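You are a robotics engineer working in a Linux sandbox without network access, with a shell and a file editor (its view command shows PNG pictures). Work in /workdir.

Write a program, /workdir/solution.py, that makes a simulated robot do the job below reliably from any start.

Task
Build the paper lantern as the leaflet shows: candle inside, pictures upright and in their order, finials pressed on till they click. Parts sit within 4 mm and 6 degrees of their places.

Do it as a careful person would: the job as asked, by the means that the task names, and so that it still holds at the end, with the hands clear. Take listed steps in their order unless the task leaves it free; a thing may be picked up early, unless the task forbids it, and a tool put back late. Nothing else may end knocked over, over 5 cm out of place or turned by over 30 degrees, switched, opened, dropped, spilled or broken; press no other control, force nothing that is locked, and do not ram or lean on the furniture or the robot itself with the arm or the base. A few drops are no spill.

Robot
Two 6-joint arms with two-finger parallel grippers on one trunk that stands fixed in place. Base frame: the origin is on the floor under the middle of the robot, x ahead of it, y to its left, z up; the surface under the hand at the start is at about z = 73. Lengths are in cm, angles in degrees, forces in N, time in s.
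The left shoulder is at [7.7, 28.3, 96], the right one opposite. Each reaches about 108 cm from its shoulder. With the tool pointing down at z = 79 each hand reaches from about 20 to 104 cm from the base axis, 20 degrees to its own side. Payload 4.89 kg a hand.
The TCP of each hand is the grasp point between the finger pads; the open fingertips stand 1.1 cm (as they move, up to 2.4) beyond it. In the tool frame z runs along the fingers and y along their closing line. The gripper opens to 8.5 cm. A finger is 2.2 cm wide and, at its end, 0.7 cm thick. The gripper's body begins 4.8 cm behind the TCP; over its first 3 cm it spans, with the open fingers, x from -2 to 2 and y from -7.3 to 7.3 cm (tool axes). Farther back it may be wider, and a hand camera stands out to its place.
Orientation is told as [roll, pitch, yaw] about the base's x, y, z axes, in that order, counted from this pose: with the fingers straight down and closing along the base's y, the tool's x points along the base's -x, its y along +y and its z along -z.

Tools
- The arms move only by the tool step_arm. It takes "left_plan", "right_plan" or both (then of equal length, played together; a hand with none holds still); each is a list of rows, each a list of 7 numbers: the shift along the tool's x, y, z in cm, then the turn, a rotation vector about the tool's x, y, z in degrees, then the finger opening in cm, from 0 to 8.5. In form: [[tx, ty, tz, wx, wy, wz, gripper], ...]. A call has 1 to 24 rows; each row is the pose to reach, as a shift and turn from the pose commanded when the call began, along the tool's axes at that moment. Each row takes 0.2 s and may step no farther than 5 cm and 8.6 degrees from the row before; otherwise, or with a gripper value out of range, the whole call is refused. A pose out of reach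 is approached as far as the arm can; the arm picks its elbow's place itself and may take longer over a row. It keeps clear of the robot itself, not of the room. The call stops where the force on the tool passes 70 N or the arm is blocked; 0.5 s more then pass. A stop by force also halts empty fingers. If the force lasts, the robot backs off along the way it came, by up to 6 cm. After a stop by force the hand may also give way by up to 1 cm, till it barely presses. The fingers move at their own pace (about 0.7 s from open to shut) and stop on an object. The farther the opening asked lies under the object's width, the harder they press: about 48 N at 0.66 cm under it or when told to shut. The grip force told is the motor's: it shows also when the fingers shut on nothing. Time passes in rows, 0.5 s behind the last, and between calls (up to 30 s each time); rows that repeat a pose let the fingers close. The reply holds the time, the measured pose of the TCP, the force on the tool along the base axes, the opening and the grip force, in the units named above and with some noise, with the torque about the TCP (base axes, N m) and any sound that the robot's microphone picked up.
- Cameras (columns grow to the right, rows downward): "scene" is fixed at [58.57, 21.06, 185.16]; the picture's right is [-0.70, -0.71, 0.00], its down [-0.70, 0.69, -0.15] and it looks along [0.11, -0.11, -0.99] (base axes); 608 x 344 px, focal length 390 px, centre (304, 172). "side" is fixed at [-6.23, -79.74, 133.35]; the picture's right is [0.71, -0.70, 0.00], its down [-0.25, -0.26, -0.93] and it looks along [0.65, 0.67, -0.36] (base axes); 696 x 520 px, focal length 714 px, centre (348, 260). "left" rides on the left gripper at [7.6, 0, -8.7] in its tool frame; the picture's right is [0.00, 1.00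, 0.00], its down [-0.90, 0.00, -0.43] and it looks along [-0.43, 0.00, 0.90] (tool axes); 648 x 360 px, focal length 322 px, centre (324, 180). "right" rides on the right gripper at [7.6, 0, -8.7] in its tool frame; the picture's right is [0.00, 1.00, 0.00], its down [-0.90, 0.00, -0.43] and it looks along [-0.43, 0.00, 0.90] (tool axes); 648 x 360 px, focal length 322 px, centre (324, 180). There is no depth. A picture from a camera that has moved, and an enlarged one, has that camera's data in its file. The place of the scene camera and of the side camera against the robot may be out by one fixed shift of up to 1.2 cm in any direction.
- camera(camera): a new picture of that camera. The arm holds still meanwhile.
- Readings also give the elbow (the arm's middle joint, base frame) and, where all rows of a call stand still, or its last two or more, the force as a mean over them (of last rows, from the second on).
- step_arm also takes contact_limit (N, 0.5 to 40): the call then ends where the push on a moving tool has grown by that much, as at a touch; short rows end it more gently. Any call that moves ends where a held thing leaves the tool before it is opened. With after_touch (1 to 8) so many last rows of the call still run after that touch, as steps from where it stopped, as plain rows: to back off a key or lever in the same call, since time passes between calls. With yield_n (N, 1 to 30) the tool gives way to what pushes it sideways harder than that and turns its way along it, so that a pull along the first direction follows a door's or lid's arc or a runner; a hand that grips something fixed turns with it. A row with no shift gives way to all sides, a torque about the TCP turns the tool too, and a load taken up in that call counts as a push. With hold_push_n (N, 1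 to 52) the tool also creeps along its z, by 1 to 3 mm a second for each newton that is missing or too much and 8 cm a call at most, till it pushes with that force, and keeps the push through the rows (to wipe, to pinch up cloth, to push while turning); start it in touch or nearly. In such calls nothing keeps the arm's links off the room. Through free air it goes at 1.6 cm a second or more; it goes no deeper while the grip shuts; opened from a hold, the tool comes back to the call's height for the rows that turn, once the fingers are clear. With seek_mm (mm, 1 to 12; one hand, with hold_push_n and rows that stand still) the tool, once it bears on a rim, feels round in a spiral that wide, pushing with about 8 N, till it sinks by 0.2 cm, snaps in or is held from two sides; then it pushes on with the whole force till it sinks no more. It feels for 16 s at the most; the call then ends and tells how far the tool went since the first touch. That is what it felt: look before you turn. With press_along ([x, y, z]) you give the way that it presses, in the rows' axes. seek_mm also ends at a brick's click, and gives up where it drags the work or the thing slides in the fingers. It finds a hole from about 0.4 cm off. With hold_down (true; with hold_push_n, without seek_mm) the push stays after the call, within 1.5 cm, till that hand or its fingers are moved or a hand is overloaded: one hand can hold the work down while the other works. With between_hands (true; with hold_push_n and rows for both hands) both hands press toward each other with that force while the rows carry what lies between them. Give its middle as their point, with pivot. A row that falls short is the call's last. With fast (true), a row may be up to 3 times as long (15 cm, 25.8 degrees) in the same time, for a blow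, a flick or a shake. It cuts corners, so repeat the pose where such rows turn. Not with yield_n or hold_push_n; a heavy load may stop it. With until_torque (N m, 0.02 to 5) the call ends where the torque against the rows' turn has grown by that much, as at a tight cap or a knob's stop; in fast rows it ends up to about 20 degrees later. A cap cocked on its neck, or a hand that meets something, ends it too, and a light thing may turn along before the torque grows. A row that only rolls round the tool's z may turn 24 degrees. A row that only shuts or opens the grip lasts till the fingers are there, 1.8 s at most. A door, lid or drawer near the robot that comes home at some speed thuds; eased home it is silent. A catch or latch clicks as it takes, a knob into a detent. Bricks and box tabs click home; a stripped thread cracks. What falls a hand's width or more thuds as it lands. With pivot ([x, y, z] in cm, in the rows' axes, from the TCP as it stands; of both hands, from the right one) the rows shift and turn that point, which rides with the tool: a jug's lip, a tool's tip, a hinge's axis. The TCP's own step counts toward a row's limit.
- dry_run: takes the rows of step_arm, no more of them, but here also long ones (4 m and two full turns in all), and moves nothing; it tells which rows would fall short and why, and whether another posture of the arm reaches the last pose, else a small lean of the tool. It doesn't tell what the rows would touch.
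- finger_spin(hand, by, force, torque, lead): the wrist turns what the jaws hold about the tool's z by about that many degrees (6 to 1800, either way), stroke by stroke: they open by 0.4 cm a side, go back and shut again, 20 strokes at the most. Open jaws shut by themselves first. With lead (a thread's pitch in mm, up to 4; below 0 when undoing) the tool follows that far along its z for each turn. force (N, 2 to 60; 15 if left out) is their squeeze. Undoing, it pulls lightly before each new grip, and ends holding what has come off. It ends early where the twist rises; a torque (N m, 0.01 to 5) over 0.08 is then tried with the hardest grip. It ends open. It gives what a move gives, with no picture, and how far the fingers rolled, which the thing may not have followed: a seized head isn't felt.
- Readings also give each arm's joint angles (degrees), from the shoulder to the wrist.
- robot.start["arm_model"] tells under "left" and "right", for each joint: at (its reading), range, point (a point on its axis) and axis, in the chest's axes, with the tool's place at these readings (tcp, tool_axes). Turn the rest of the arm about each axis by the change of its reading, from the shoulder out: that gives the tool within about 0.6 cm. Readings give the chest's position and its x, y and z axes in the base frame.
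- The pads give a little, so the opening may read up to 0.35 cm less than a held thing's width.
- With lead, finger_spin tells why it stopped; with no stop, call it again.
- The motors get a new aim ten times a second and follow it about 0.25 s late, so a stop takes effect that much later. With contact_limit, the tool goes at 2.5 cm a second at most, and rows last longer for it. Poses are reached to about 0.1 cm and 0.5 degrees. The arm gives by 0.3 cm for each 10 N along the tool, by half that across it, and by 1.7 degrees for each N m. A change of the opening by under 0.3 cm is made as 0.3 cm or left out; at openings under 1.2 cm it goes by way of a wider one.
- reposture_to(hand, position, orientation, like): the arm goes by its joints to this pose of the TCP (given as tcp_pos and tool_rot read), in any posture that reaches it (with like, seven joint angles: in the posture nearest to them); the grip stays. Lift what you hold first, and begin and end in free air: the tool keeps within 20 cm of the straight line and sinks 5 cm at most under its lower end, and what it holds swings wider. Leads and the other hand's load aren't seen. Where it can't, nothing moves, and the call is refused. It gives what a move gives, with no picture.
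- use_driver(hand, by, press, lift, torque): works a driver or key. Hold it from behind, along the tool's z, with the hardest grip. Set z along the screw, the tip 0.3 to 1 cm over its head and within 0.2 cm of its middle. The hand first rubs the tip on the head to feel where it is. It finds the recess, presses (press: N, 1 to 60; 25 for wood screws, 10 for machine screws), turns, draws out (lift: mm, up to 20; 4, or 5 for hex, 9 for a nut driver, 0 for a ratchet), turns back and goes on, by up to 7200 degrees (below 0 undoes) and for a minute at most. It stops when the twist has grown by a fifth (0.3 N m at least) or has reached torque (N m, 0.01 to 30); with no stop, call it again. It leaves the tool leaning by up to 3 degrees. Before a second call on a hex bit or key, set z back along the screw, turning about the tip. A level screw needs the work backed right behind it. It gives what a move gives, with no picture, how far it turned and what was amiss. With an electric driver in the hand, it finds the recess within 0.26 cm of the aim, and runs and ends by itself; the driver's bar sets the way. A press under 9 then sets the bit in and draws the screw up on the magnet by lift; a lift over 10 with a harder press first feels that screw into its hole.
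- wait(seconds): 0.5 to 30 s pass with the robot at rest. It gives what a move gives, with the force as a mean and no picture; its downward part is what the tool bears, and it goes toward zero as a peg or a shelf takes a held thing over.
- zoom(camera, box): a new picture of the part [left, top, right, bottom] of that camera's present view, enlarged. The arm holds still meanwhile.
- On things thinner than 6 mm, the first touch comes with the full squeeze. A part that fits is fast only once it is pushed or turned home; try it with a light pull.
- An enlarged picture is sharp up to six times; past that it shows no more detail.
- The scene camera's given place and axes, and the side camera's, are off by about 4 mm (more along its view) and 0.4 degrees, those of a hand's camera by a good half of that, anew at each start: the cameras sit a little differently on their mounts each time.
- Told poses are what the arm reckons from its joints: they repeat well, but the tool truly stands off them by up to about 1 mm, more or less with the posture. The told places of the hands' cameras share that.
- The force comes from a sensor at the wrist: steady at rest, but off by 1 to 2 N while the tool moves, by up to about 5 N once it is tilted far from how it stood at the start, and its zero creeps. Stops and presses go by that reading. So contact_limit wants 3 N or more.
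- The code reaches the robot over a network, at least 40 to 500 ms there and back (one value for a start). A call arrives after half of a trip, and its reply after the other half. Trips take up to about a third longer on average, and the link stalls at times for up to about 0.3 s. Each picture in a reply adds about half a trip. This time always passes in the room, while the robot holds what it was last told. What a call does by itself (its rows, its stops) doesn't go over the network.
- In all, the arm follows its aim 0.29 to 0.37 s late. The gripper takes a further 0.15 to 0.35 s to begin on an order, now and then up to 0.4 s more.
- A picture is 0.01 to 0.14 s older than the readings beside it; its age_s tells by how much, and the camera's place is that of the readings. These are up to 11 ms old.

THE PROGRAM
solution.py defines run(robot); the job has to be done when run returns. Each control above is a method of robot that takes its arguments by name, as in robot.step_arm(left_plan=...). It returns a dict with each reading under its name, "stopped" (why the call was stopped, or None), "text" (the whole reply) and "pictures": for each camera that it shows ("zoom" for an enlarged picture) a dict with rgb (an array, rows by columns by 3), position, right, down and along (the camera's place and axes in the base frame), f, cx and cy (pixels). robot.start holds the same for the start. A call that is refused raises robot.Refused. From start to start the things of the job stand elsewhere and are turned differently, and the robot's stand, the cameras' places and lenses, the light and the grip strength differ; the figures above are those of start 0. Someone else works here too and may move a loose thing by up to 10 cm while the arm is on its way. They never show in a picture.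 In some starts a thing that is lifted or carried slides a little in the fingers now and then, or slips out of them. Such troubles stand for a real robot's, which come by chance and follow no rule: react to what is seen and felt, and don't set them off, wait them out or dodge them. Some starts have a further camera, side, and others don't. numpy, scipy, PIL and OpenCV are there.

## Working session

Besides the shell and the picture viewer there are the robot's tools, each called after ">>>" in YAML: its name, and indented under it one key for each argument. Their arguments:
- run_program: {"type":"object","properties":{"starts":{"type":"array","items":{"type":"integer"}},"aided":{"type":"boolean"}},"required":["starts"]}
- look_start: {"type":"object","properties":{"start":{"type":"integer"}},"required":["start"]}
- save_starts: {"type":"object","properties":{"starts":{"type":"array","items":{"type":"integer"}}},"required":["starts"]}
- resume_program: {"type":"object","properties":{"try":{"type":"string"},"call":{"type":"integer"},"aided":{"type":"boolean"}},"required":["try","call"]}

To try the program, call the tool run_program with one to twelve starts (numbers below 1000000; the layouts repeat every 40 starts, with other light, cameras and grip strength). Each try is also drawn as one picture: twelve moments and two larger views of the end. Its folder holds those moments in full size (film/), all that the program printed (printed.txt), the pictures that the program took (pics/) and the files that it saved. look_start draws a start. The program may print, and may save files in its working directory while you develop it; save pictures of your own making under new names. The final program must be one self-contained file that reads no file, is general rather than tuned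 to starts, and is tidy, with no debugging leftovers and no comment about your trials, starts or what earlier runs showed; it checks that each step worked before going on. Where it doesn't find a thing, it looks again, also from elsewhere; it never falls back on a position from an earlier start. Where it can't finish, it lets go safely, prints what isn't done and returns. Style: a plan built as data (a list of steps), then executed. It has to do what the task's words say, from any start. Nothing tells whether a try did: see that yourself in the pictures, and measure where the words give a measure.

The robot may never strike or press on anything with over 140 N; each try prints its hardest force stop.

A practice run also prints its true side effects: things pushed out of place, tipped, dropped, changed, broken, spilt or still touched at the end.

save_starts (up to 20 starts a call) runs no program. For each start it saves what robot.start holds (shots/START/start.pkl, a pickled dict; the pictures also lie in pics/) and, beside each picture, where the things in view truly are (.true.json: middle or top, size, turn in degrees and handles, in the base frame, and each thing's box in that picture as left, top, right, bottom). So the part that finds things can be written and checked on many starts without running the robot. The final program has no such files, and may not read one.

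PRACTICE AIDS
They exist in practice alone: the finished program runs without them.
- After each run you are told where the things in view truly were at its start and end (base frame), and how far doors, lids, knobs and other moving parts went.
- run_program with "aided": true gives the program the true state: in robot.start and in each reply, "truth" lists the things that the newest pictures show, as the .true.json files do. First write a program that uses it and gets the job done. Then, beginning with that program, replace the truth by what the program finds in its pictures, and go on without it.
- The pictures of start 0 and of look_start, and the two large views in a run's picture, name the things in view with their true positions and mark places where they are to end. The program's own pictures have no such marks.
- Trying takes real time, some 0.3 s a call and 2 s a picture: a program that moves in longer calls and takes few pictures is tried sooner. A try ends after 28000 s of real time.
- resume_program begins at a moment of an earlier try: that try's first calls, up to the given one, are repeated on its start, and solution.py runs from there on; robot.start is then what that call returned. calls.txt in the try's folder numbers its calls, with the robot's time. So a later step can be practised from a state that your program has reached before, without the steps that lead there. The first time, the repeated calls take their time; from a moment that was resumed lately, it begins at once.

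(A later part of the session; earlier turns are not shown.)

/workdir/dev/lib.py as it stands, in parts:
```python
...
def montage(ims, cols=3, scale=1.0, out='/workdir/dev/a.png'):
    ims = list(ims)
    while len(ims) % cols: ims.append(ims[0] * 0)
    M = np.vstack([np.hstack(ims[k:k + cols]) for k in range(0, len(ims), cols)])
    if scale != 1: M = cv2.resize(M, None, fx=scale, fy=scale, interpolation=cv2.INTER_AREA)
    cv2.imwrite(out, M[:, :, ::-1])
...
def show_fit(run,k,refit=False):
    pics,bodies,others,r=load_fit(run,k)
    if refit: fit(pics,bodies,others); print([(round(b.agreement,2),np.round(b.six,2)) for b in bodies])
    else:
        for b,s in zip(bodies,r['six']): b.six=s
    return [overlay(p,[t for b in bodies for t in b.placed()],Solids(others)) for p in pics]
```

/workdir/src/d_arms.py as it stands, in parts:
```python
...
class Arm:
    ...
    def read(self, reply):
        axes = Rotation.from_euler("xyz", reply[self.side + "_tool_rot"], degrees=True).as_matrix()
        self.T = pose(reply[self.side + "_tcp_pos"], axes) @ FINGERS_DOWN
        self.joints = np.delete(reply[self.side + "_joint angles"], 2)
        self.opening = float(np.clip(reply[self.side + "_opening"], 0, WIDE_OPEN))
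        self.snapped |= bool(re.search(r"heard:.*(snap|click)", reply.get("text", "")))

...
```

>>> run_program:
  starts: [48,76,53,71,44,78,65,50,42,59,67,73]

```text
start 48: the program ran to its end; ended at 175 s after 50 calls; force stops 0; side effects: none; picture: runs/016_start48/film.png
truly, at the start (base frame, cm): lantern plinth middle [87.5, 3.4, 74.8], turned 19.0 degrees; lantern post middle [102.0, 39.5, 84.0], turned -90.0 degrees; lantern post middle [102.0, 33.5, 84.0], turned -90.0 degrees; lantern post middle [102.0, 27.5, 84.0], turned -90.0 degrees; lantern post middle [102.0, 21.5, 84.0], turned -90.0 degrees; plum panel middle [80.9, -25.3, 80.1], turned -92.0 degrees; lattice strip middle [88.2, -38.4, 75.1], turned -92.0 degrees; orchid panel middle [88.9, -25.6, 80.1], turned -92.0 degrees; lattice strip middle [84.2, -38.3, 75.1], turned -92.0 degrees; chrysanthemum panel middle [76.9, -25.2, 80.1], turned -92.0 degrees; lattice strip middle [80.2, -38.1, 75.1], turned -92.0 degrees; bamboo panel middle [84.9, -25.5, 80.1], turned -92.0 degrees; lattice strip middle [76.2, -38.0, 75.1], turned -92.0 degrees; candle holder middle [76.7, 20.4, 74.5], turned -105.0 degrees; battery candle middle [74.3, 48.4, 77.0], turned 128.0 degrees; top frame middle [98.1, -37.4, 74.9], turned -92.0 degrees
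truly, at the end (base frame, cm): lantern plinth middle [87.5, 3.4, 74.8], turned 19.0 degrees; lantern post middle [102.0, 39.5, 84.0], turned -90.0 degrees; lantern post middle [102.0, 33.5, 84.0], turned -90.0 degrees; lantern post middle [102.0, 27.5, 84.0], turned -90.0 degrees; lantern post middle [102.0, 21.5, 84.0], turned -90.0 degrees; plum panel middle [80.9, -25.3, 80.1], turned -92.0 degrees; lattice strip middle [88.2, -38.4, 75.1], turned -92.0 degrees; orchid panel middle [88.9, -25.6, 80.1], turned -92.0 degrees; lattice strip middle [84.2, -38.3, 75.1], turned -92.0 degrees; chrysanthemum panel middle [76.9, -25.2, 80.1], turned -92.0 degrees; lattice strip middle [80.2, -38.1, 75.1], turned -92.0 degrees; bamboo panel middle [84.9, -25.5, 80.1], turned -92.0 degrees; lattice strip middle [76.2, -38.0, 75.1], turned -92.0 degrees; candle holder middle [76.7, 20.4, 74.5], turned -105.0 degrees; battery candle middle [74.3, 48.4, 77.0], turned 128.0 degrees; top frame middle [98.1, -37.4, 74.9], turned -92.0 degrees
stopped at 'find the parts': not found: candle
not done: find the parts, set the plinth within reach, holder into the ring, candle into the holder, post 1, post 2, post 3, post 4, bamboo panel, chrysanthemum panel, orchid panel, plum panel, lattice strip 1, lattice strip 2, lattice strip 3, lattice strip 4, top frame, finial 1, finial 2, finial 3, finial 4, lid

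start 76: the program ran to its end; ended at 1216 s after 560 calls; force stops 0; side effects: none; picture: runs/016_start76/film.png
truly, at the start (base frame, cm): lantern plinth middle [85.9, -1.7, 74.8], turned 71.0 degrees; lantern post middle [101.1, 39.4, 84.0], turned -89.0 degrees; lantern post middle [101.2, 33.4, 84.0], turned -89.0 degrees; lantern post middle [101.3, 27.4, 84.0], turned -89.0 degrees; lantern post middle [101.4, 21.4, 84.0], turned -89.0 degrees; plum panel middle [81.5, -25.9, 80.1], turned -95.0 degrees; lattice strip middle [88.2, -39.3, 75.1], turned -95.0 degrees; orchid panel middle [89.5, -26.6, 80.1], turned -95.0 degrees; lattice strip middle [84.2, -39.0, 75.1], turned -95.0 degrees; chrysanthemum panel middle [77.5, -25.5, 80.1], turned -95.0 degrees; lattice strip middle [80.2, -38.6, 75.1], turned -95.0 degrees; bamboo panel middle [85.5, -26.2, 80.1], turned -95.0 degrees; lattice strip middle [76.3, -38.3, 75.1], turned -95.0 degrees; candle holder middle [80.4, 39.5, 74.5], turned 64.0 degrees; battery candle middle [94.6, 41.7, 77.4], turned 170.0 degrees; top frame middle [98.1, -38.8, 74.9], turned -95.0 degrees
truly, at the end (base frame, cm): lantern plinth middle [77.7, -0.8, 74.8], turned 78.0 degrees; lantern post middle [73.4, 5.8, 84.7], turned -102.0 degrees; lantern post middle [84.2, 3.5, 84.7], turned -102.0 degrees; lantern post middle [82.0, -7.3, 84.7], turned -102.0 degrees; lantern post middle [71.2, -5.1, 84.7], turned -102.0 degrees; plum panel middle [72.3, 0.3, 82.7], turned -102.0 degrees; lattice strip middle [72.3, 0.3, 91.1], turned -102.0 degrees; orchid panel middle [76.7, -6.2, 82.7], turned -12.0 degrees; lattice strip middle [78.9, 4.6, 91.1], turned -12.0 degrees; chrysanthemum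 panel middle [83.1, -1.9, 82.7], turned -102.0 degrees; lattice strip middle [83.1, -1.9, 91.1], turned -101.0 degrees; bamboo panel middle [78.9, 4.6, 82.7], turned -12.0 degrees; lattice strip middle [76.6, -6.2, 91.1], turned -12.0 degrees; candle holder middle [77.8, -0.9, 77.1], turned 38.0 degrees; battery candle middle [77.8, -0.9, 80.5], turned 143.0 degrees; top frame middle [77.7, -0.7, 93.5], turned -102.0 degrees
the finial is not between the fingers: looking for it
the finial was not gripped: looking for it
the finial is not between the fingers: looking for it
the finial was not gripped: looking for it
the finial was not gripped: looking for it
the finial was not gripped: looking for it
stopped at 'finial 3': there is no way to bring the finial to its seat
not done: finial 3, finial 4, lid

start 53: the program ran to its end; ended at 1179 s after 542 calls; force stops 0; side effects: none; picture: runs/016_start53/film.png
truly, at the start (base frame, cm): lantern plinth middle [80.6, 20.7, 74.8], turned -60.0 degrees; lantern post middle [97.0, 59.5, 84.0], turned -90.0 degrees; lantern post middle [97.0, 53.5, 84.0], turned -90.0 degrees; lantern post middle [97.0, 47.5, 84.0], turned -90.0 degrees; lantern post middle [97.0, 41.5, 84.0], turned -90.0 degrees; plum panel middle [77.1, -4.1, 80.1], turned -92.0 degrees; lattice strip middle [84.5, -17.2, 75.1], turned -92.0 degrees; orchid panel middle [85.1, -4.4, 80.1], turned -92.0 degrees; lattice strip middle [80.5, -17.1, 75.1], turned -92.0 degrees; chrysanthemum panel middle [73.1, -4.0, 80.1], turned -92.0 degrees; lattice strip middle [76.5, -16.9, 75.1], turned -92.0 degrees; bamboo panel middle [81.1, -4.3, 80.1], turned -92.0 degrees; lattice strip middle [72.5, -16.8, 75.1], turned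 -92.0 degrees; candle holder middle [79.5, 61.0, 74.5], turned 75.0 degrees; battery candle middle [79.8, 68.6, 77.0], turned -59.0 degrees; top frame middle [94.4, -16.1, 74.9], turned -92.0 degrees
truly, at the end (base frame, cm): lantern plinth middle [74.6, 17.6, 74.8], turned -91.0 degrees; lantern post middle [69.2, 23.2, 84.7], turned -91.0 degrees; lantern post middle [69.0, 12.2, 84.7], turned -91.0 degrees; lantern post middle [80.3, 23.0, 84.7], turned -91.0 degrees; lantern post middle [80.0, 12.0, 84.7], turned -91.0 degrees; plum panel middle [69.1, 17.7, 82.7], turned -91.0 degrees; lattice strip middle [80.2, 17.5, 91.1], turned -91.0 degrees; orchid panel middle [74.6, 12.1, 82.7], turned 179.0 degrees; lattice strip middle [74.6, 12.1, 91.1], turned -1.0 degrees; chrysanthemum panel middle [80.2, 17.5, 82.7], turned -91.0 degrees; lattice strip middle [69.1, 17.7, 91.1], turned -91.0 degrees; bamboo panel middle [74.8, 23.1, 82.7], turned -1.0 degrees; lattice strip middle [74.8, 23.1, 91.1], turned -1.0 degrees; candle holder middle [74.6, 17.6, 77.1], turned 43.0 degrees; battery candle middle [74.6, 17.5, 80.5], turned -121.0 degrees; top frame middle [74.6, 17.6, 93.5], turned -92.0 degrees
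the plinth is not between the fingers: looking for it
the finial has not stayed in its seat: looking for it
stopped at 'finial 1': the finial could not be lined up with its seat
not done: finial 1, finial 2, finial 3, finial 4, lid

start 71: the program ran to its end; ended at 574 s after 232 calls; force stops 0; side effects: none; picture: runs/016_start71/film.png
truly, at the start (base frame, cm): lantern plinth middle [82.9, 14.1, 74.8], turned -61.0 degrees; lantern post middle [97.0, 54.5, 84.0], turned -90.0 degrees; lantern post middle [97.0, 48.5, 84.0], turned -90.0 degrees; lantern post middle [97.0, 42.5, 84.0], turned -90.0 degrees; lantern post middle [97.0, 36.5, 84.0], turned -90.0 degrees; plum panel middle [76.8, -10.7, 80.1], turned -93.0 degrees; lattice strip middle [84.1, -23.9, 75.1], turned -93.0 degrees; orchid panel middle [84.8, -11.1, 80.1], turned -93.0 degrees; lattice strip middle [80.1, -23.7, 75.1], turned -93.0 degrees; chrysanthemum panel middle [72.8, -10.5, 80.1], turned -93.0 degrees; lattice strip middle [76.1, -23.5, 75.1], turned -93.0 degrees; bamboo panel middle [80.8, -10.9, 80.1], turned -93.0 degrees; lattice strip middle [72.1, -23.3, 75.1], turned -93.0 degrees; candle holder middle [86.7, 62.8, 74.1], turned -12.0 degrees; battery candle middle [89.8, 43.1, 77.4], turned -135.0 degrees; top frame middle [93.9, -22.9, 74.9], turned -93.0 degrees
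truly, at the end (base frame, cm): lantern plinth middle [74.1, 10.2, 74.8], turned -97.0 degrees; lantern post middle [69.4, 16.3, 84.7], turned -97.0 degrees; lantern post middle [68.0, 5.4, 84.7], turned -98.0 degrees; lantern post middle [80.3, 14.9, 84.7], turned -97.0 degrees; lantern post middle [78.9, 4.1, 84.7], turned -97.0 degrees; plum panel middle [76.8, -10.7, 80.1], turned -93.0 degrees; lattice strip middle [84.1, -23.9, 75.1], turned -93.0 degrees; orchid panel middle [84.8, -11.1, 80.1], turned -93.0 degrees; lattice strip middle [80.1, -23.7, 75.1], turned -93.0 degrees; chrysanthemum panel middle [72.8, -10.5, 80.1], turned -93.0 degrees; lattice strip middle [76.1, -23.5, 75.1], turned -93.0 degrees; bamboo panel middle [80.8, -10.9, 80.1], turned -93.0 degrees; lattice strip middle [72.1, -23.3, 75.1], turned -93.0 degrees; candle holder middle [74.1, 10.2, 77.1], turned -81.0 degrees; battery candle middle [74.2, 10.2, 80.5], turned -157.0 degrees; top frame middle [93.9, -22.9, 74.9], turned -93.0 degrees
  return _methods._mean(a, axis=axis, dtype=dtype,
  ret = ret.dtype.type(ret / rcount)
the bamboo panel is not between the fingers: looking for it
stopped at 'bamboo panel': not found: bamboo panel
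not done: bamboo panel, chrysanthemum panel, orchid panel, plum panel, lattice strip 1, lattice strip 2, lattice strip 3, lattice strip 4, top frame, finial 1, finial 2, finial 3, finial 4, lid

start 44: the program ran to its end; ended at 369 s after 214 calls; force stops 0; side effects: none; picture: runs/016_start44/film.png
truly, at the start (base frame, cm): lantern plinth middle [82.1, 11.6, 74.8], turned 140.0 degrees; lantern post middle [96.6, 55.2, 84.0], turned -91.0 degrees; lantern post middle [96.5, 49.2, 84.0], turned -91.0 degrees; lantern post middle [96.3, 43.2, 84.0], turned -91.0 degrees; lantern post middle [96.2, 37.2, 84.0], turned -91.0 degrees; plum panel middle [77.0, -11.4, 80.1], turned -91.0 degrees; lattice strip middle [84.8, -24.3, 75.1], turned -91.0 degrees; orchid panel middle [85.0, -11.5, 80.1], turned -91.0 degrees; lattice strip middle [80.8, -24.3, 75.1], turned -91.0 degrees; chrysanthemum panel middle [73.0, -11.4, 80.1], turned -91.0 degrees; lattice strip middle [76.8, -24.2, 75.1], turned -91.0 degrees; bamboo panel middle [81.0, -11.5, 80.1], turned -91.0 degrees; lattice strip middle [72.8, -24.2, 75.1], turned -91.0 degrees; candle holder middle [81.9, 40.2, 74.5], turned 0.0 degrees; battery candle middle [89.0, 35.3, 77.4], turned -54.0 degrees; top frame middle [94.6, -23.0, 74.9], turned -91.0 degrees
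truly, at the end (base frame, cm): lantern plinth middle [74.2, 8.7, 74.8], turned 169.0 degrees; lantern post middle [96.6, 55.2, 84.0], turned -91.0 degrees; lantern post middle [96.5, 49.2, 84.0], turned -91.0 degrees; lantern post middle [96.3, 43.2, 84.0], turned -91.0 degrees; lantern post middle [80.5, 12.7, 76.9], turned 31.0 degrees; plum panel middle [77.0, -11.4, 80.1], turned -91.0 degrees; lattice strip middle [84.8, -24.3, 75.1], turned -91.0 degrees; orchid panel middle [85.0, -11.5, 80.1], turned -91.0 degrees; lattice strip middle [80.8, -24.3, 75.1], turned -91.0 degrees; chrysanthemum panel middle [73.0, -11.4, 80.1], turned -91.0 degrees; lattice strip middle [76.8, -24.2, 75.1], turned -91.0 degrees; bamboo panel middle [81.0, -11.5, 80.1], turned -91.0 degrees; lattice strip middle [72.8, -24.2, 75.1], turned -91.0 degrees; candle holder middle [74.3, 8.8, 77.1], turned -25.0 degrees; battery candle middle [74.2, 8.8, 80.5], turned -66.0 degrees; top frame middle [94.6, -23.0, 74.9], turned -91.0 degrees
stopped at 'post 1': the post could not be lined up with its seat
not done: post 1, post 2, post 3, post 4, bamboo panel, chrysanthemum panel, orchid panel, plum panel, lattice strip 1, lattice strip 2, lattice strip 3, lattice strip 4, top frame, finial 1, finial 2, finial 3, finial 4, lid
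while clearing the left hand: the left hand has no clear way

start 78: the program ran to its end; ended at 1233 s after 537 calls; force stops 0; side effects: none; picture: runs/016_start78/film.png
truly, at the start (base frame, cm): lantern plinth middle [89.1, 14.2, 74.8], turned 71.0 degrees; lantern post middle [97.7, 51.6, 84.0], turned -96.0 degrees; lantern post middle [97.0, 45.7, 84.0], turned -96.0 degrees; lantern post middle [96.4, 39.7, 84.0], turned -96.0 degrees; lantern post middle [95.8, 33.7, 84.0], turned -96.0 degrees; plum panel middle [75.8, -11.6, 80.1], turned -87.0 degrees; lattice strip middle [84.3, -24.0, 75.1], turned -87.0 degrees; orchid panel middle [83.8, -11.2, 80.1], turned -87.0 degrees; lattice strip middle [80.3, -24.2, 75.1], turned -87.0 degrees; chrysanthemum panel middle [71.8, -11.8, 80.1], turned -87.0 degrees; lattice strip middle [76.3, -24.4, 75.1], turned -87.0 degrees; bamboo panel middle [79.8, -11.4, 80.1], turned -87.0 degrees; lattice strip middle [72.3, -24.6, 75.1], turned -87.0 degrees; candle holder middle [80.0, 62.8, 74.1], turned -89.0 degrees; battery candle middle [89.5, 63.3, 77.0], turned -14.0 degrees; top frame middle [94.0, -22.1, 74.9], turned -87.0 degrees
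truly, at the end (base frame, cm): lantern plinth middle [73.4, 8.9, 74.8], turned 78.0 degrees; lantern post middle [69.1, 15.4, 84.7], turned -101.0 degrees; lantern post middle [66.9, 4.6, 84.7], turned -101.0 degrees; lantern post middle [79.9, 13.2, 84.7], turned -101.0 degrees; lantern post middle [77.7, 2.4, 84.7], turned -101.0 degrees; plum panel middle [68.0, 10.0, 82.7], turned -102.0 degrees; lattice strip middle [74.5, 14.3, 91.1], turned -11.0 degrees; orchid panel middle [72.2, 3.4, 82.7], turned -11.0 degrees; lattice strip middle [78.8, 7.8, 91.1], turned -102.0 degrees; chrysanthemum panel middle [78.8, 7.7, 82.7], turned -102.0 degrees; lattice strip middle [72.2, 3.4, 91.1], turned -11.0 degrees; bamboo panel middle [74.5, 14.3, 82.7], turned -11.0 degrees; lattice strip middle [68.0, 10.0, 91.1], turned -102.0 degrees; candle holder middle [73.4, 8.8, 77.1], turned -161.0 degrees; battery candle middle [73.3, 8.8, 80.5], turned -87.0 degrees; top frame middle [73.4, 8.9, 93.5], turned -101.0 degrees
the finial has not stayed in its seat: looking for it
the finial is not between the fingers: looking for it
the finial is not between the fingers: looking for it
the finial is not between the fingers: looking for it
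the finial is not between the fingers: looking for it
the finial is not between the fingers: looking for it
stopped at 'finial 1': the finial keeps getting away
not done: finial 1, finial 2, finial 3, finial 4, lid

start 65: the program ran to its end; ended at 1100 s after 516 calls; force stops 0; side effects: none; picture: runs/016_start65/film.png
truly, at the start (base frame, cm): lantern plinth middle [88.9, -9.8, 74.8], turned 137.0 degrees; lantern post middle [97.0, 34.5, 84.0], turned -90.0 degrees; lantern post middle [97.0, 28.5, 84.0], turned -90.0 degrees; lantern post middle [97.0, 22.5, 84.0], turned -90.0 degrees; lantern post middle [97.0, 16.5, 84.0], turned -90.0 degrees; plum panel middle [77.3, -32.1, 80.1], turned -99.0 degrees; lattice strip middle [83.0, -46.0, 75.1], turned -99.0 degrees; orchid panel middle [85.2, -33.4, 80.1], turned -99.0 degrees; lattice strip middle [79.1, -45.3, 75.1], turned -99.0 degrees; chrysanthemum panel middle [73.4, -31.4, 80.1], turned -99.0 degrees; lattice strip middle [75.2, -44.7, 75.1], turned -99.0 degrees; bamboo panel middle [81.3, -32.7, 80.1], turned -99.0 degrees; lattice strip middle [71.2, -44.1, 75.1], turned -99.0 degrees; candle holder middle [81.4, 36.1, 74.5], turned 166.0 degrees; battery candle middle [71.1, 33.1, 77.4], turned 164.0 degrees; top frame middle [92.9, -46.2, 74.9], turned -99.0 degrees
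truly, at the end (base frame, cm): lantern plinth middle [79.5, -9.2, 74.8], turned 158.0 degrees; lantern post middle [76.5, -2.0, 84.7], turned -111.0 degrees; lantern post middle [86.7, -6.2, 84.7], turned -112.0 degrees; lantern post middle [72.4, -12.3, 84.7], turned -113.0 degrees; lantern post middle [82.6, -16.4, 84.7], turned -112.0 degrees; plum panel middle [74.5, -7.2, 82.7], turned -111.0 degrees; lattice strip middle [74.5, -7.2, 91.1], turned -111.0 degrees; orchid panel middle [77.5, -14.4, 82.7], turned -22.0 degrees; lattice strip middle [81.7, -4.2, 91.1], turned -22.0 degrees; chrysanthemum panel middle [84.6, -11.3, 82.7], turned -112.0 degrees; lattice strip middle [84.6, -11.3, 91.1], turned -112.0 degrees; bamboo panel middle [81.7, -4.2, 82.7], turned 158.0 degrees; lattice strip middle [77.5, -14.4, 91.1], turned -22.0 degrees; candle holder middle [79.4, -9.2, 77.1], turned 144.0 degrees; battery candle middle [79.4, -9.2, 80.5], turned 142.0 degrees; top frame middle [79.6, -9.2, 93.5], turned -112.0 degrees
the finial is not between the fingers: looking for it
the finial is not between the fingers: looking for it
stopped at 'finial 2': the plinth was not found
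not done: finial 2, finial 3, finial 4, lid

start 50: the program ran to its end; ended at 943 s after 447 calls; force stops 0; side effects: none; picture: runs/016_start50/film.png
truly, at the start (base frame, cm): lantern plinth middle [87.7, -11.8, 74.8], turned -167.0 degrees; lantern post middle [92.0, 29.5, 84.0], turned -90.0 degrees; lantern post middle [92.0, 23.5, 84.0], turned -90.0 degrees; lantern post middle [92.0, 17.5, 84.0], turned -90.0 degrees; lantern post middle [92.0, 11.5, 84.0], turned -90.0 degrees; plum panel middle [72.1, -35.4, 80.1], turned -92.0 degrees; lattice strip middle [79.7, -48.4, 75.1], turned -92.0 degrees; orchid panel middle [80.1, -35.6, 80.1], turned -92.0 degrees; lattice strip middle [75.7, -48.3, 75.1], turned -92.0 degrees; chrysanthemum panel middle [68.1, -35.3, 80.1], turned -92.0 degrees; lattice strip middle [71.7, -48.1, 75.1], turned -92.0 degrees; bamboo panel middle [76.1, -35.5, 80.1], turned -92.0 degrees; lattice strip middle [67.7, -48.0, 75.1], turned -92.0 degrees; candle holder middle [75.5, 12.8, 74.5], turned 176.0 degrees; battery candle middle [70.8, 38.9, 77.0], turned -8.0 degrees; top frame middle [89.5, -47.2, 74.9], turned -92.0 degrees
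truly, at the end (base frame, cm): lantern plinth middle [69.3, -14.9, 74.8], turned 159.0 degrees; lantern post middle [66.1, -7.8, 84.7], turned -111.0 degrees; lantern post middle [62.2, -18.1, 84.7], turned -112.0 degrees; lantern post middle [76.4, -11.8, 84.7], turned -111.0 degrees; lantern post middle [72.4, -22.0, 84.7], turned -111.0 degrees; plum panel middle [64.2, -12.9, 82.7], turned -111.0 degrees; lattice strip middle [71.3, -9.8, 91.1], turned -21.0 degrees; orchid panel middle [67.3, -20.1, 82.7], turned -21.0 degrees; lattice strip middle [74.4, -16.9, 91.1], turned -111.0 degrees; chrysanthemum panel middle [74.4, -17.0, 82.7], turned -112.0 degrees; lattice strip middle [67.3, -20.1, 91.1], turned -21.0 degrees; bamboo panel middle [71.4, -9.8, 82.7], turned -21.0 degrees; lattice strip middle [67.7, -48.0, 75.1], turned -92.0 degrees; candle holder middle [69.2, -14.9, 77.1], turned 154.0 degrees; battery candle middle [69.2, -14.9, 80.5], turned -119.0 degrees; top frame middle [89.5, -47.2, 74.9], turned -92.0 degrees
the holder has left the fingers: looking for it
the holder has left the fingers: looking for it
the strip has left the fingers: looking for it
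stopped at 'lattice strip 4': not found: strip
not done: lattice strip 4, top frame, finial 1, finial 2, finial 3, finial 4, lid

start 42: the program ran to its end; ended at 1301 s after 555 calls; force stops 0; side effects: none; picture: runs/016_start42/film.png
truly, at the start (base frame, cm): lantern plinth middle [76.4, 18.5, 74.8], turned -169.0 degrees; lantern post middle [92.0, 54.5, 84.0], turned -90.0 degrees; lantern post middle [92.0, 48.5, 84.0], turned -90.0 degrees; lantern post middle [92.0, 42.5, 84.0], turned -90.0 degrees; lantern post middle [92.0, 36.5, 84.0], turned -90.0 degrees; plum panel middle [71.4, -9.2, 80.1], turned -92.0 degrees; lattice strip middle [78.7, -22.3, 75.1], turned -92.0 degrees; orchid panel middle [79.4, -9.5, 80.1], turned -92.0 degrees; lattice strip middle [74.7, -22.1, 75.1], turned -92.0 degrees; chrysanthemum panel middle [67.4, -9.0, 80.1], turned -92.0 degrees; lattice strip middle [70.7, -21.9, 75.1], turned -92.0 degrees; bamboo panel middle [75.4, -9.3, 80.1], turned -92.0 degrees; lattice strip middle [66.7, -21.8, 75.1], turned -92.0 degrees; candle holder middle [84.8, 41.4, 74.5], turned -110.0 degrees; battery candle middle [77.2, 63.3, 77.0], turned -153.0 degrees; top frame middle [88.6, -21.3, 74.9], turned -92.0 degrees
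truly, at the end (base frame, cm): lantern plinth middle [68.5, 12.0, 74.8], turned 180.0 degrees; lantern post middle [63.0, 17.5, 84.7], turned -90.0 degrees; lantern post middle [62.9, 6.5, 84.7], turned -90.0 degrees; lantern post middle [74.0, 17.5, 84.7], turned -91.0 degrees; lantern post middle [73.9, 6.5, 84.7], turned -90.0 degrees; plum panel middle [62.9, 12.0, 82.7], turned -90.0 degrees; lattice strip middle [68.5, 6.5, 91.1], turned 0.0 degrees; orchid panel middle [68.5, 6.5, 82.7], turned 180.0 degrees; lattice strip middle [68.5, 17.5, 91.1], turned 0.0 degrees; chrysanthemum panel middle [73.9, 11.9, 82.7], turned -90.0 degrees; lattice strip middle [73.9, 11.9, 91.1], turned -90.0 degrees; bamboo panel middle [68.6, 17.5, 82.7], turned 0.0 degrees; lattice strip middle [62.9, 12.0, 91.1], turned -90.0 degrees; candle holder middle [68.4, 12.0, 77.1], turned -124.0 degrees; battery candle middle [68.4, 12.0, 80.5], turned 149.0 degrees; top frame middle [68.5, 12.0, 93.5], turned -90.0 degrees
  return _methods._mean(a, axis=axis, dtype=dtype,
  ret = ret.dtype.type(ret / rcount)
the finial has not stayed in its seat: looking for it
stopped at 'finial 4': there is no way to bring the finial to its seat
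not done: finial 4, lid

start 59: the program ran to its end; ended at 1069 s after 528 calls; force stops 0; side effects: none; picture: runs/016_start59/film.png
truly, at the start (base frame, cm): lantern plinth middle [75.9, -0.4, 74.8], turned -53.0 degrees; lantern post middle [93.4, 36.9, 84.0], turned -96.0 degrees; lantern post middle [92.8, 31.0, 84.0], turned -96.0 degrees; lantern post middle [92.2, 25.0, 84.0], turned -96.0 degrees; lantern post middle [91.6, 19.0, 84.0], turned -96.0 degrees; plum panel middle [70.9, -27.1, 80.1], turned -80.0 degrees; lattice strip middle [80.8, -38.4, 75.1], turned -80.0 degrees; orchid panel middle [78.8, -25.8, 80.1], turned -80.0 degrees; lattice strip middle [76.9, -39.1, 75.1], turned -80.0 degrees; chrysanthemum panel middle [67.0, -27.8, 80.1], turned -80.0 degrees; lattice strip middle [72.9, -39.8, 75.1], turned -80.0 degrees; bamboo panel middle [74.8, -26.5, 80.1], turned -80.0 degrees; lattice strip middle [69.0, -40.4, 75.1], turned -80.0 degrees; candle holder middle [71.1, 40.4, 74.5], turned 169.0 degrees; battery candle middle [74.5, 26.2, 77.4], turned 3.0 degrees; top frame middle [90.2, -35.4, 74.9], turned -80.0 degrees
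truly, at the end (base frame, cm): lantern plinth middle [69.0, -5.7, 74.8], turned -16.0 degrees; lantern post middle [65.3, 1.1, 84.7], turned -106.0 degrees; lantern post middle [62.2, -9.5, 84.7], turned -106.0 degrees; lantern post middle [75.9, -1.9, 84.7], turned -106.0 degrees; lantern post middle [72.8, -12.5, 84.7], turned -106.0 degrees; plum panel middle [63.8, -4.1, 82.7], turned -106.0 degrees; lattice strip middle [70.5, -0.4, 91.1], turned -16.0 degrees; orchid panel middle [67.6, -11.0, 82.7], turned -16.0 degrees; lattice strip middle [74.4, -7.3, 91.1], turned -106.0 degrees; chrysanthemum panel middle [74.4, -7.3, 82.7], turned -106.0 degrees; lattice strip middle [67.6, -11.0, 91.1], turned -16.0 degrees; bamboo panel middle [70.5, -0.4, 82.7], turned -16.0 degrees; lattice strip middle [63.8, -4.2, 91.1], turned -106.0 degrees; candle holder middle [69.1, -5.6, 77.1], turned 124.0 degrees; battery candle middle [69.2, -5.6, 80.5], turned -30.0 degrees; top frame middle [69.0, -5.7, 93.5], turned -106.0 degrees
the plinth is not between the fingers: looking for it
stopped at 'finial 4': there is no way to bring the finial to its seat
not done: finial 4, lid

start 67: the program ran to its end; ended at 1128 s after 513 calls; force stops 0; side effects: none; picture: runs/016_start67/film.png
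truly, at the start (base frame, cm): lantern plinth middle [82.9, 7.2, 74.8], turned 8.0 degrees; lantern post middle [92.0, 49.5, 84.0], turned -90.0 degrees; lantern post middle [92.0, 43.5, 84.0], turned -90.0 degrees; lantern post middle [92.0, 37.5, 84.0], turned -90.0 degrees; lantern post middle [92.0, 31.5, 84.0], turned -90.0 degrees; plum panel middle [70.2, -15.6, 80.1], turned -82.0 degrees; lattice strip middle [79.7, -27.2, 75.1], turned -82.0 degrees; orchid panel middle [78.1, -14.5, 80.1], turned -82.0 degrees; lattice strip middle [75.8, -27.8, 75.1], turned -82.0 degrees; chrysanthemum panel middle [66.2, -16.2, 80.1], turned -82.0 degrees; lattice strip middle [71.8, -28.3, 75.1], turned -82.0 degrees; bamboo panel middle [74.1, -15.1, 80.1], turned -82.0 degrees; lattice strip middle [67.8, -28.8, 75.1], turned -82.0 degrees; candle holder middle [83.0, 47.7, 74.5], turned 120.0 degrees; battery candle middle [85.5, 58.8, 77.0], turned -52.0 degrees; top frame middle [89.2, -24.5, 74.9], turned -82.0 degrees
truly, at the end (base frame, cm): lantern plinth middle [68.9, 6.3, 74.8], turned -7.0 degrees; lantern post middle [64.0, 12.3, 84.7], turned -97.0 degrees; lantern post middle [62.7, 1.4, 84.7], turned -97.0 degrees; lantern post middle [74.9, 11.1, 84.7], turned -96.0 degrees; lantern post middle [73.7, 0.2, 84.7], turned -97.0 degrees; plum panel middle [63.4, 6.9, 82.7], turned -97.0 degrees; lattice strip middle [63.4, 6.9, 91.1], turned -97.0 degrees; orchid panel middle [68.2, 0.8, 82.7], turned 174.0 degrees; lattice strip middle [69.4, 11.7, 91.1], turned -6.0 degrees; chrysanthemum panel middle [74.3, 5.7, 82.7], turned -97.0 degrees; lattice strip middle [74.3, 5.7, 91.1], turned -96.0 degrees; bamboo panel middle [69.5, 11.7, 82.7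], turned -7.0 degrees; lattice strip middle [68.2, 0.8, 91.1], turned -6.0 degrees; candle holder middle [68.8, 6.2, 77.1], turned 85.0 degrees; battery candle middle [68.8, 6.1, 80.5], turned -117.0 degrees; top frame middle [68.9, 6.3, 93.5], turned -97.0 degrees
stopped at 'finial 3': there is no way to bring the finial to its seat
not done: finial 3, finial 4, lid

start 73: the program ran to its end; ended at 1161 s after 613 calls; force stops 0; side effects: none; picture: runs/016_start73/film.png
truly, at the start (base frame, cm): lantern plinth middle [86.8, 2.0, 74.8], turned -161.0 degrees; lantern post middle [96.9, 43.5, 84.0], turned -85.0 degrees; lantern post middle [97.5, 37.5, 84.0], turned -85.0 degrees; lantern post middle [98.0, 31.5, 84.0], turned -85.0 degrees; lantern post middle [98.6, 25.6, 84.0], turned -85.0 degrees; plum panel middle [75.8, -20.4, 80.1], turned -86.0 degrees; lattice strip middle [84.5, -32.7, 75.1], turned -86.0 degrees; orchid panel middle [83.8, -19.9, 80.1], turned -86.0 degrees; lattice strip middle [80.5, -32.9, 75.1], turned -86.0 degrees; chrysanthemum panel middle [71.8, -20.7, 80.1], turned -86.0 degrees; lattice strip middle [76.5, -33.2, 75.1], turned -86.0 degrees; bamboo panel middle [79.8, -20.1, 80.1], turned -86.0 degrees; lattice strip middle [72.5, -33.4, 75.1], turned -86.0 degrees; candle holder middle [83.1, 38.2, 74.5], turned 146.0 degrees; battery candle middle [79.0, 51.7, 77.0], turned 32.0 degrees; top frame middle [94.2, -30.6, 74.9], turned -86.0 degrees
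truly, at the end (base frame, cm): lantern plinth middle [71.9, -0.6, 74.8], turned 162.0 degrees; lantern post middle [68.3, 6.4, 84.7], turned -108.0 degrees; lantern post middle [78.8, 2.9, 84.7], turned -108.0 degrees; lantern post middle [75.4, -7.6, 84.7], turned -108.0 degrees; lantern post middle [64.9, -4.1, 84.7], turned -108.0 degrees; plum panel middle [66.6, 1.1, 82.7], turned -108.0 degrees; lattice strip middle [73.7, 4.7, 91.1], turned -18.0 degrees; orchid panel middle [70.2, -5.9, 82.7], turned -18.0 degrees; lattice strip middle [77.1, -2.3, 91.1], turned -108.0 degrees; chrysanthemum panel middle [77.1, -2.3, 82.7], turned -108.0 degrees; lattice strip middle [70.2, -5.9, 91.1], turned -18.0 degrees; bamboo panel middle [73.7, 4.6, 82.7], turned 162.0 degrees; lattice strip middle [66.6, 1.1, 91.1], turned -108.0 degrees; candle holder middle [71.9, -0.5, 77.1], turned 111.0 degrees; battery candle middle [72.0, -0.4, 80.5], turned -32.0 degrees; top frame middle [71.8, -0.6, 93.5], turned -108.0 degrees
the finial has not stayed in its seat: looking for it
the finial is not where it was: looking for it
stopped at 'finial 1': not found: finial
not done: finial 1, finial 2, finial 3, finial 4, lid
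```

```bash
cd /workdir; cat > dev/lg.sh <<'EOF'
#!/bin/bash
# lg.sh RUN STEP [lines] : the log of one step, compact
awk -v s="== $2 " 'index($0,s)==1{p=1;print;next} /^== /{if(p)exit} p' /workdir/runs/$1/log.txt | sed 's/np.float64//g; s/array//g; s/  */ /g; s/\[ /[/g; s/ \]/]/g; s/'"'"'contact_limit'"'"': /cl/; s/stopped in row //; s/, /,/g' | cut -c1-${4:-170} | head -${3:-200}
EOF
chmod +x dev/lg.sh; dev/lg.sh 016_start53 17 75
```

```text
== 17 finial 1 call 443 t=981 real=1504
 move finial ((1.16),'left',([-1.87,0. ,2.45,0. ,60. ,180.]),255) 0.2s
 move finial ((1.2),'left',([-1.87,0. ,2.45,0. ,60. ,180.]),255) 0.2s
 move finial None 0.0s
 move finial None 0.0s
 #444 r n=18 g=6.0 -> [49.93,-47.97,113.0] [0.1,-0.2,-0.2] o=5.99 F=[0.3,-0.5,0.0] 
 #445 l n=12 g=6.5 -> [86.38,54.11,81.65] [-0.2,-29.6,-0.4] o=6.52 F=[0.2,0.5,0.0] 
 fit130 [147] finial 1.00 [0.02 0.09 -0.02 0. 0. -0.05]
 #447 l n=3 g=4.0 -> [86.38,54.25,81.66] [-0.2,-29.7,-0.4] o=4.03 F=[0.1,0.1,0.0] 
 #448 l n=18 g=4.0 {cl7} -> [89.59,54.13,76.06] [-0.2,-29.7,-0.5] o=4.03 F=[-0.2,0.6,-0.1] 
 fit131 [148] finial 0.98 [0.02 -0. -0.01 0. 0. 0.23]
 #450 l n=2 g=0.0 -> [89.67,54.19,76.04] [-0.2,-29.7,-0.4] o=1.87 F=[-0.1,0.8,0.0] 
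 #451 l n=10 g=0.0 {cl15} -> [89.64,54.17,80.01] [-0.2,-29.7,-0.5] o=1.87 F=[0.3,0.4,-0.4] 
 #452 l n=21 g=0.0 -> [79.85,12.49,99.42] [0.3,60.1,71.0] o=1.87 F=[0.5,0.8,-2.6] 
 #453 l n=1 g=0.0 -> [79.85,12.5,99.42] [0.3,60.0,71.0] o=1.87 F=[0.6,0.6,-2.4] 
 #454 r n=17 g=8.5 -> [67.06,7.6,107.59] [-0.1,-52.5,15.0] o=8.51 F=[2.0,-0.1,1.9] 
 fit132 [149,150] finial 0.93 [0. 0.07 -0.15 -0.06 4.82 0.2] | plinth+ 0.83 [-0.03 0.06 -0.06 0. 0. 0.37]
 #457 l n=3 g=0.0 {cl6} -> [79.86,12.38,98.12] [0.5,55.3,71.2] o=1.87 F=[0.8,1.3,-2.6] 
 fit133 [151,152] finial 0.93 [0. 0.01 0.04 0.03 -1.35 0.11] | plinth+ 0.90 [-0.06 -0.03 -0.01 0. 0. 0.12]
 hover 1 calls [-0.03 0.01 -0.05 -0.24 0.12 -0.07]
 #461 l n=12 g=0.0 {cl8} -> [79.86,12.42,97.04] [0.7,56.4,71.3] o=1.87 F=[0.7,0.5,-2.0] 
 #462 l n=12 g=0.0 {cl7} -> [79.86,12.42,96.64] [0.6,56.7,71.3] o=1.87 F=[0.7,0.8,-0.5] 12 (left hand): the force on the tool changed 
 lower finial left 0.22 (0,0,0)
 #463 l n=8 g=0.0 {'hold_push_n': 48,'press_along': [-0.8358073613682702,-0.005749248424969433,0.5489927147286723]} -> [79.95,12.44,96.11] [-0.6,58.2,70.5] o=1.87 F=[-1.2
 #464 l n=2 g=4.0 -> [80.09,12.45,96.15] [-0.6,58.2,70.6] o=4.0 F=[0.4,0.7,-2.5] 
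 #465 l n=5 g=4.0 -> [81.63,17.51,97.46] [0.5,56.7,71.1] o=4.0 F=[0.7,0.5,-2.0] 
 fit134 [153] finial 0.50 [-0.07 -0.03 -0.02 -0.05 0.02 0.]
 #467 r n=17 g=8.5 -> [49.82,-47.97,113.07] [-0.2,-0.1,0.2] o=8.51 F=[-0.2,0.1,0.1] 
 fit135 [154] finial 0.47 [0.11 -0.05 0.06 -0.04 -0.01 0.]
 #469 l n=13 g=4.0 -> [49.88,47.92,113.07] [-0.1,0.0,-0.1] o=4.0 F=[0.2,-0.2,-0.6] 
 #470 r n=15 g=8.5 -> [71.09,2.73,109.3] [-0.1,-39.5,45.1] o=8.51 F=[0.7,-0.4,1.1] 
 fit136 [155] finial 0.48 [-0.05 -0.12 -0.05 -0. 0.03 -0.]
 #472 r n=15 g=8.5 -> [49.83,-47.99,113.02] [0.0,-0.2,0.0] o=8.51 F=[0.0,-0.1,0.2] 
 #473 l n=11 g=8.5 -> [72.79,14.57,111.8] [0.4,-24.5,-29.9] o=8.48 F=[0.1,1.1,-0.9] 
 fit137 [156] finial 0.34 [-0.2 -0.01 -0.01 -0.02 -0.14 -0.]
 #475 l n=11 g=8.5 -> [49.92,47.92,113.03] [0.2,0.0,0.0] o=8.48 F=[-0.1,-0.3,-0.3] 
 !! the finial has not stayed in its seat: looking for it
 #476 l n=2 g=8.5 -> [49.94,47.92,113.03] [0.2,0.1,0.0] o=8.48 F=[-0.1,-0.1,-0.1] 
 #477 r n=2 g=8.5 -> [49.87,-47.94,113.02] [0.0,-0.1,0.0] o=8.51 F=[-0.2,0.3,0.3] 
 #478 r n=15 g=8.5 -> [71.1,2.69,109.24] [-0.1,-39.4,44.9] o=8.51 F=[1.0,-1.0,0.7] 
 fit138 [157] finial 0.47 [-0.05 -0.1 -0.05 -0.04 0.04 -0.]
 #480 r n=15 g=8.5 -> [49.92,-47.91,112.98] [0.0,-0.3,-0.1] o=8.51 F=[0.5,-0.3,0.2] 
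 #481 l n=11 g=8.5 -> [72.77,14.59,111.86] [-0.2,-24.3,-30.0] o=8.48 F=[0.4,1.1,-0.5] 
 fit139 [158] finial 0.35 [-0.2 -0.08 -0.07 0.02 -0.04 -0.]
 #483 l n=11 g=8.5 -> [49.97,47.99,113.01] [-0.1,-0.2,0.0] o=8.48 F=[0.4,-0.3,-0.7] 
 #484 r n=15 g=8.5 -> [71.11,2.65,109.3] [0.2,-39.4,44.6] o=8.51 F=[0.8,-0.8,0.8] 
 fit140 [159] finial 0.46 [-0.03 -0.08 -0.07 -0.05 0.05 -0.]
 #486 r n=15 g=8.5 -> [49.98,-47.99,113.02] [0.2,0.2,0.1] o=8.51 F=[0.0,0.1,0.1] 
 #487 l n=11 g=8.5 -> [72.78,14.6,111.82] [0.2,-24.5,-30.1] o=8.48 F=[-0.1,0.9,-0.4] 
 fit141 [160] finial 0.33 [-0.22 -0.01 -0.01 -0.01 -0.15 -0.]
 #489 l n=11 g=8.5 -> [49.99,47.99,112.98] [0.1,-0.2,0.0] o=8.48 F=[0.2,0.1,-0.6] 
 #490 l n=13 g=8.5 -> [75.57,10.87,106.72] [0.1,0.5,0.0] o=8.48 F=[-0.1,0.1,-0.6] 
 likely sought [161] (70.9,2.1,150):0.20 (72.3,-0.3,180):0.20 0.3s
 fit142 [162] sought 0.52 [0.57 -0.34 0. 0. 0. -6.7]
 fit143 [162] sought 0.45 [0.59 -0.09 0. 0. 0. -3.35]
 fit144 [162] sought 0.45 [-0.19 -0.25 0. 0. 0. 2.55]
 fit145 [162] sought 0.44 [0.85 -0.32 0. 0. 0. -11.14]
 fit146 [162] sought 0.44 [0.71 -0.05 0. 0. 0. 18.35]
 fit147 [162] sought 0.58 [0.86 -0.23 0. 0. 0. 2.59]
 likely sought [161] (70.7,-0.7,0):0.18 (70.9,2.3,0):0.16 0.1s
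 fit148 [163] sought 0.62 [0.84 0.58 -0. 0. 0. 0.]
 fit149 [164] sought 0.46 [0.79 0.02 -0. 0. 0. 0.]
 #495 l n=5 g=8.5 -> [74.64,25.63,102.55] [0.0,-4.7,-29.8] o=8.48 F=[-0.3,0.1,-0.9] 
 likely sought [161,165] (83.7,20.5,-120):0.35 (81.9,24.3,90):0.26 1.4s
 fit150 [166] sought 0.61 [0.25 0.38 0. 0. 0. 6.78]
 fit151 [166] sought 0.70 [-0.26 0.64 -0. 0. 0. 34.39]
 fit152 [166] sought 0.00 [0.01 -0.47 0. 0. 0. 7.59]
 fit153 [166] sought 0.00 [-0.28 -0.52 0. 0. 0. 2.14]
 fit154 [166] sought 0.00 [-0.34 -0.27 0. 0. 0. -3.2]
 fit155 [166] sought 0.66 [0.07 0.49 -0. 0. 0. -23.06]
 move finial ((1.21),'left',([-1.87,0. ,2.45,0. ,60. ,180.]),255) 0.2s
 move finial None 0.0s
 move finial None 0.0s
 move finial None 0.0s
 #498 l n=11 g=6.5 -> [85.96,59.53,81.71] [0.0,-30.0,-10.5] o=6.48 F=[-0.4,0.5,-0.1] 
```

```bash
cd /workdir && python - <<'EOF'
exec(open('/workdir/dev/lib.py').read())
ims=[]
for k in (133,134,135,136,137,151): ims+=show_fit('016_start53',k)
montage(ims[:6],3)
EOF
grep "hold_push_n" runs/016_*/log.txt | sed 's/.*start\([0-9]*\).*} -> /\1 /' | cut -c1-220 | head -30
```

```text
42 [75.11, 7.14, 96.22] [-0.2, 56.4, 55.3] o=1.82 F=[-0.5, -4.4, 48.7]  heard: snap
42 [76.08, 19.0, 96.09] [-0.5, 61.7, 70.0] o=1.82 F=[1.2, 3.3, 46.4]  
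42 [73.43, 17.59, 96.07] [0.4, -62.1, -35.9] o=1.82 F=[1.6, 1.4, 47.6]  heard: snap
42 [60.72, 7.3, 95.73] [0.2, -72.9, -19.6] o=1.82 F=[2.2, 3.8, 47.2]  heard: snap
53 [79.95, 12.44, 96.11] [-0.6, 58.2, 70.5] o=1.87 F=[-1.2, -0.7, 47.3]  heard: snap
59 [72.42, -11.81, 96.17] [-1.5, 59.2, 102.8] o=1.88 F=[2.3, -1.3, 46.1]  heard: snap
59 [76.46, -0.13, 96.2] [-2.3, 57.8, 58.1] o=1.85 F=[2.3, 0.4, 48.6]  heard: snap
59 [60.36, -8.37, 95.66] [1.0, -74.8, -31.4] o=1.85 F=[1.8, 1.3, 47.0]  heard: snap
65 [81.92, -17.21, 96.21] [-0.8, 58.8, 94.6] o=1.87 F=[2.2, -0.6, 47.7]  heard: snap
67 [73.22, 0.66, 96.17] [0.3, 58.5, 112.0] o=1.84 F=[1.9, -3.3, 48.0]  heard: snap
67 [75.77, 12.84, 96.24] [0.4, 55.1, 66.8] o=1.84 F=[0.0, -0.7, 49.4]  heard: snap
73 [76.07, -7.21, 96.0] [-4.7, -64.9, 21.6] o=1.89 F=[2.5, 0.8, 47.8]  heard: snap
76 [82.34, -9.93, 96.18] [0.4, 57.7, 101.3] o=1.84 F=[4.3, -0.2, 47.6]  heard: snap
76 [84.52, 2.72, 95.98] [0.7, -64.9, -48.6] o=1.88 F=[3.2, -2.4, 47.8]  heard: snap
78 [77.39, 2.5, 96.4] [1.2, 52.6, -156.5] o=1.84 F=[2.2, 1.7, 47.5]  heard: snap
```

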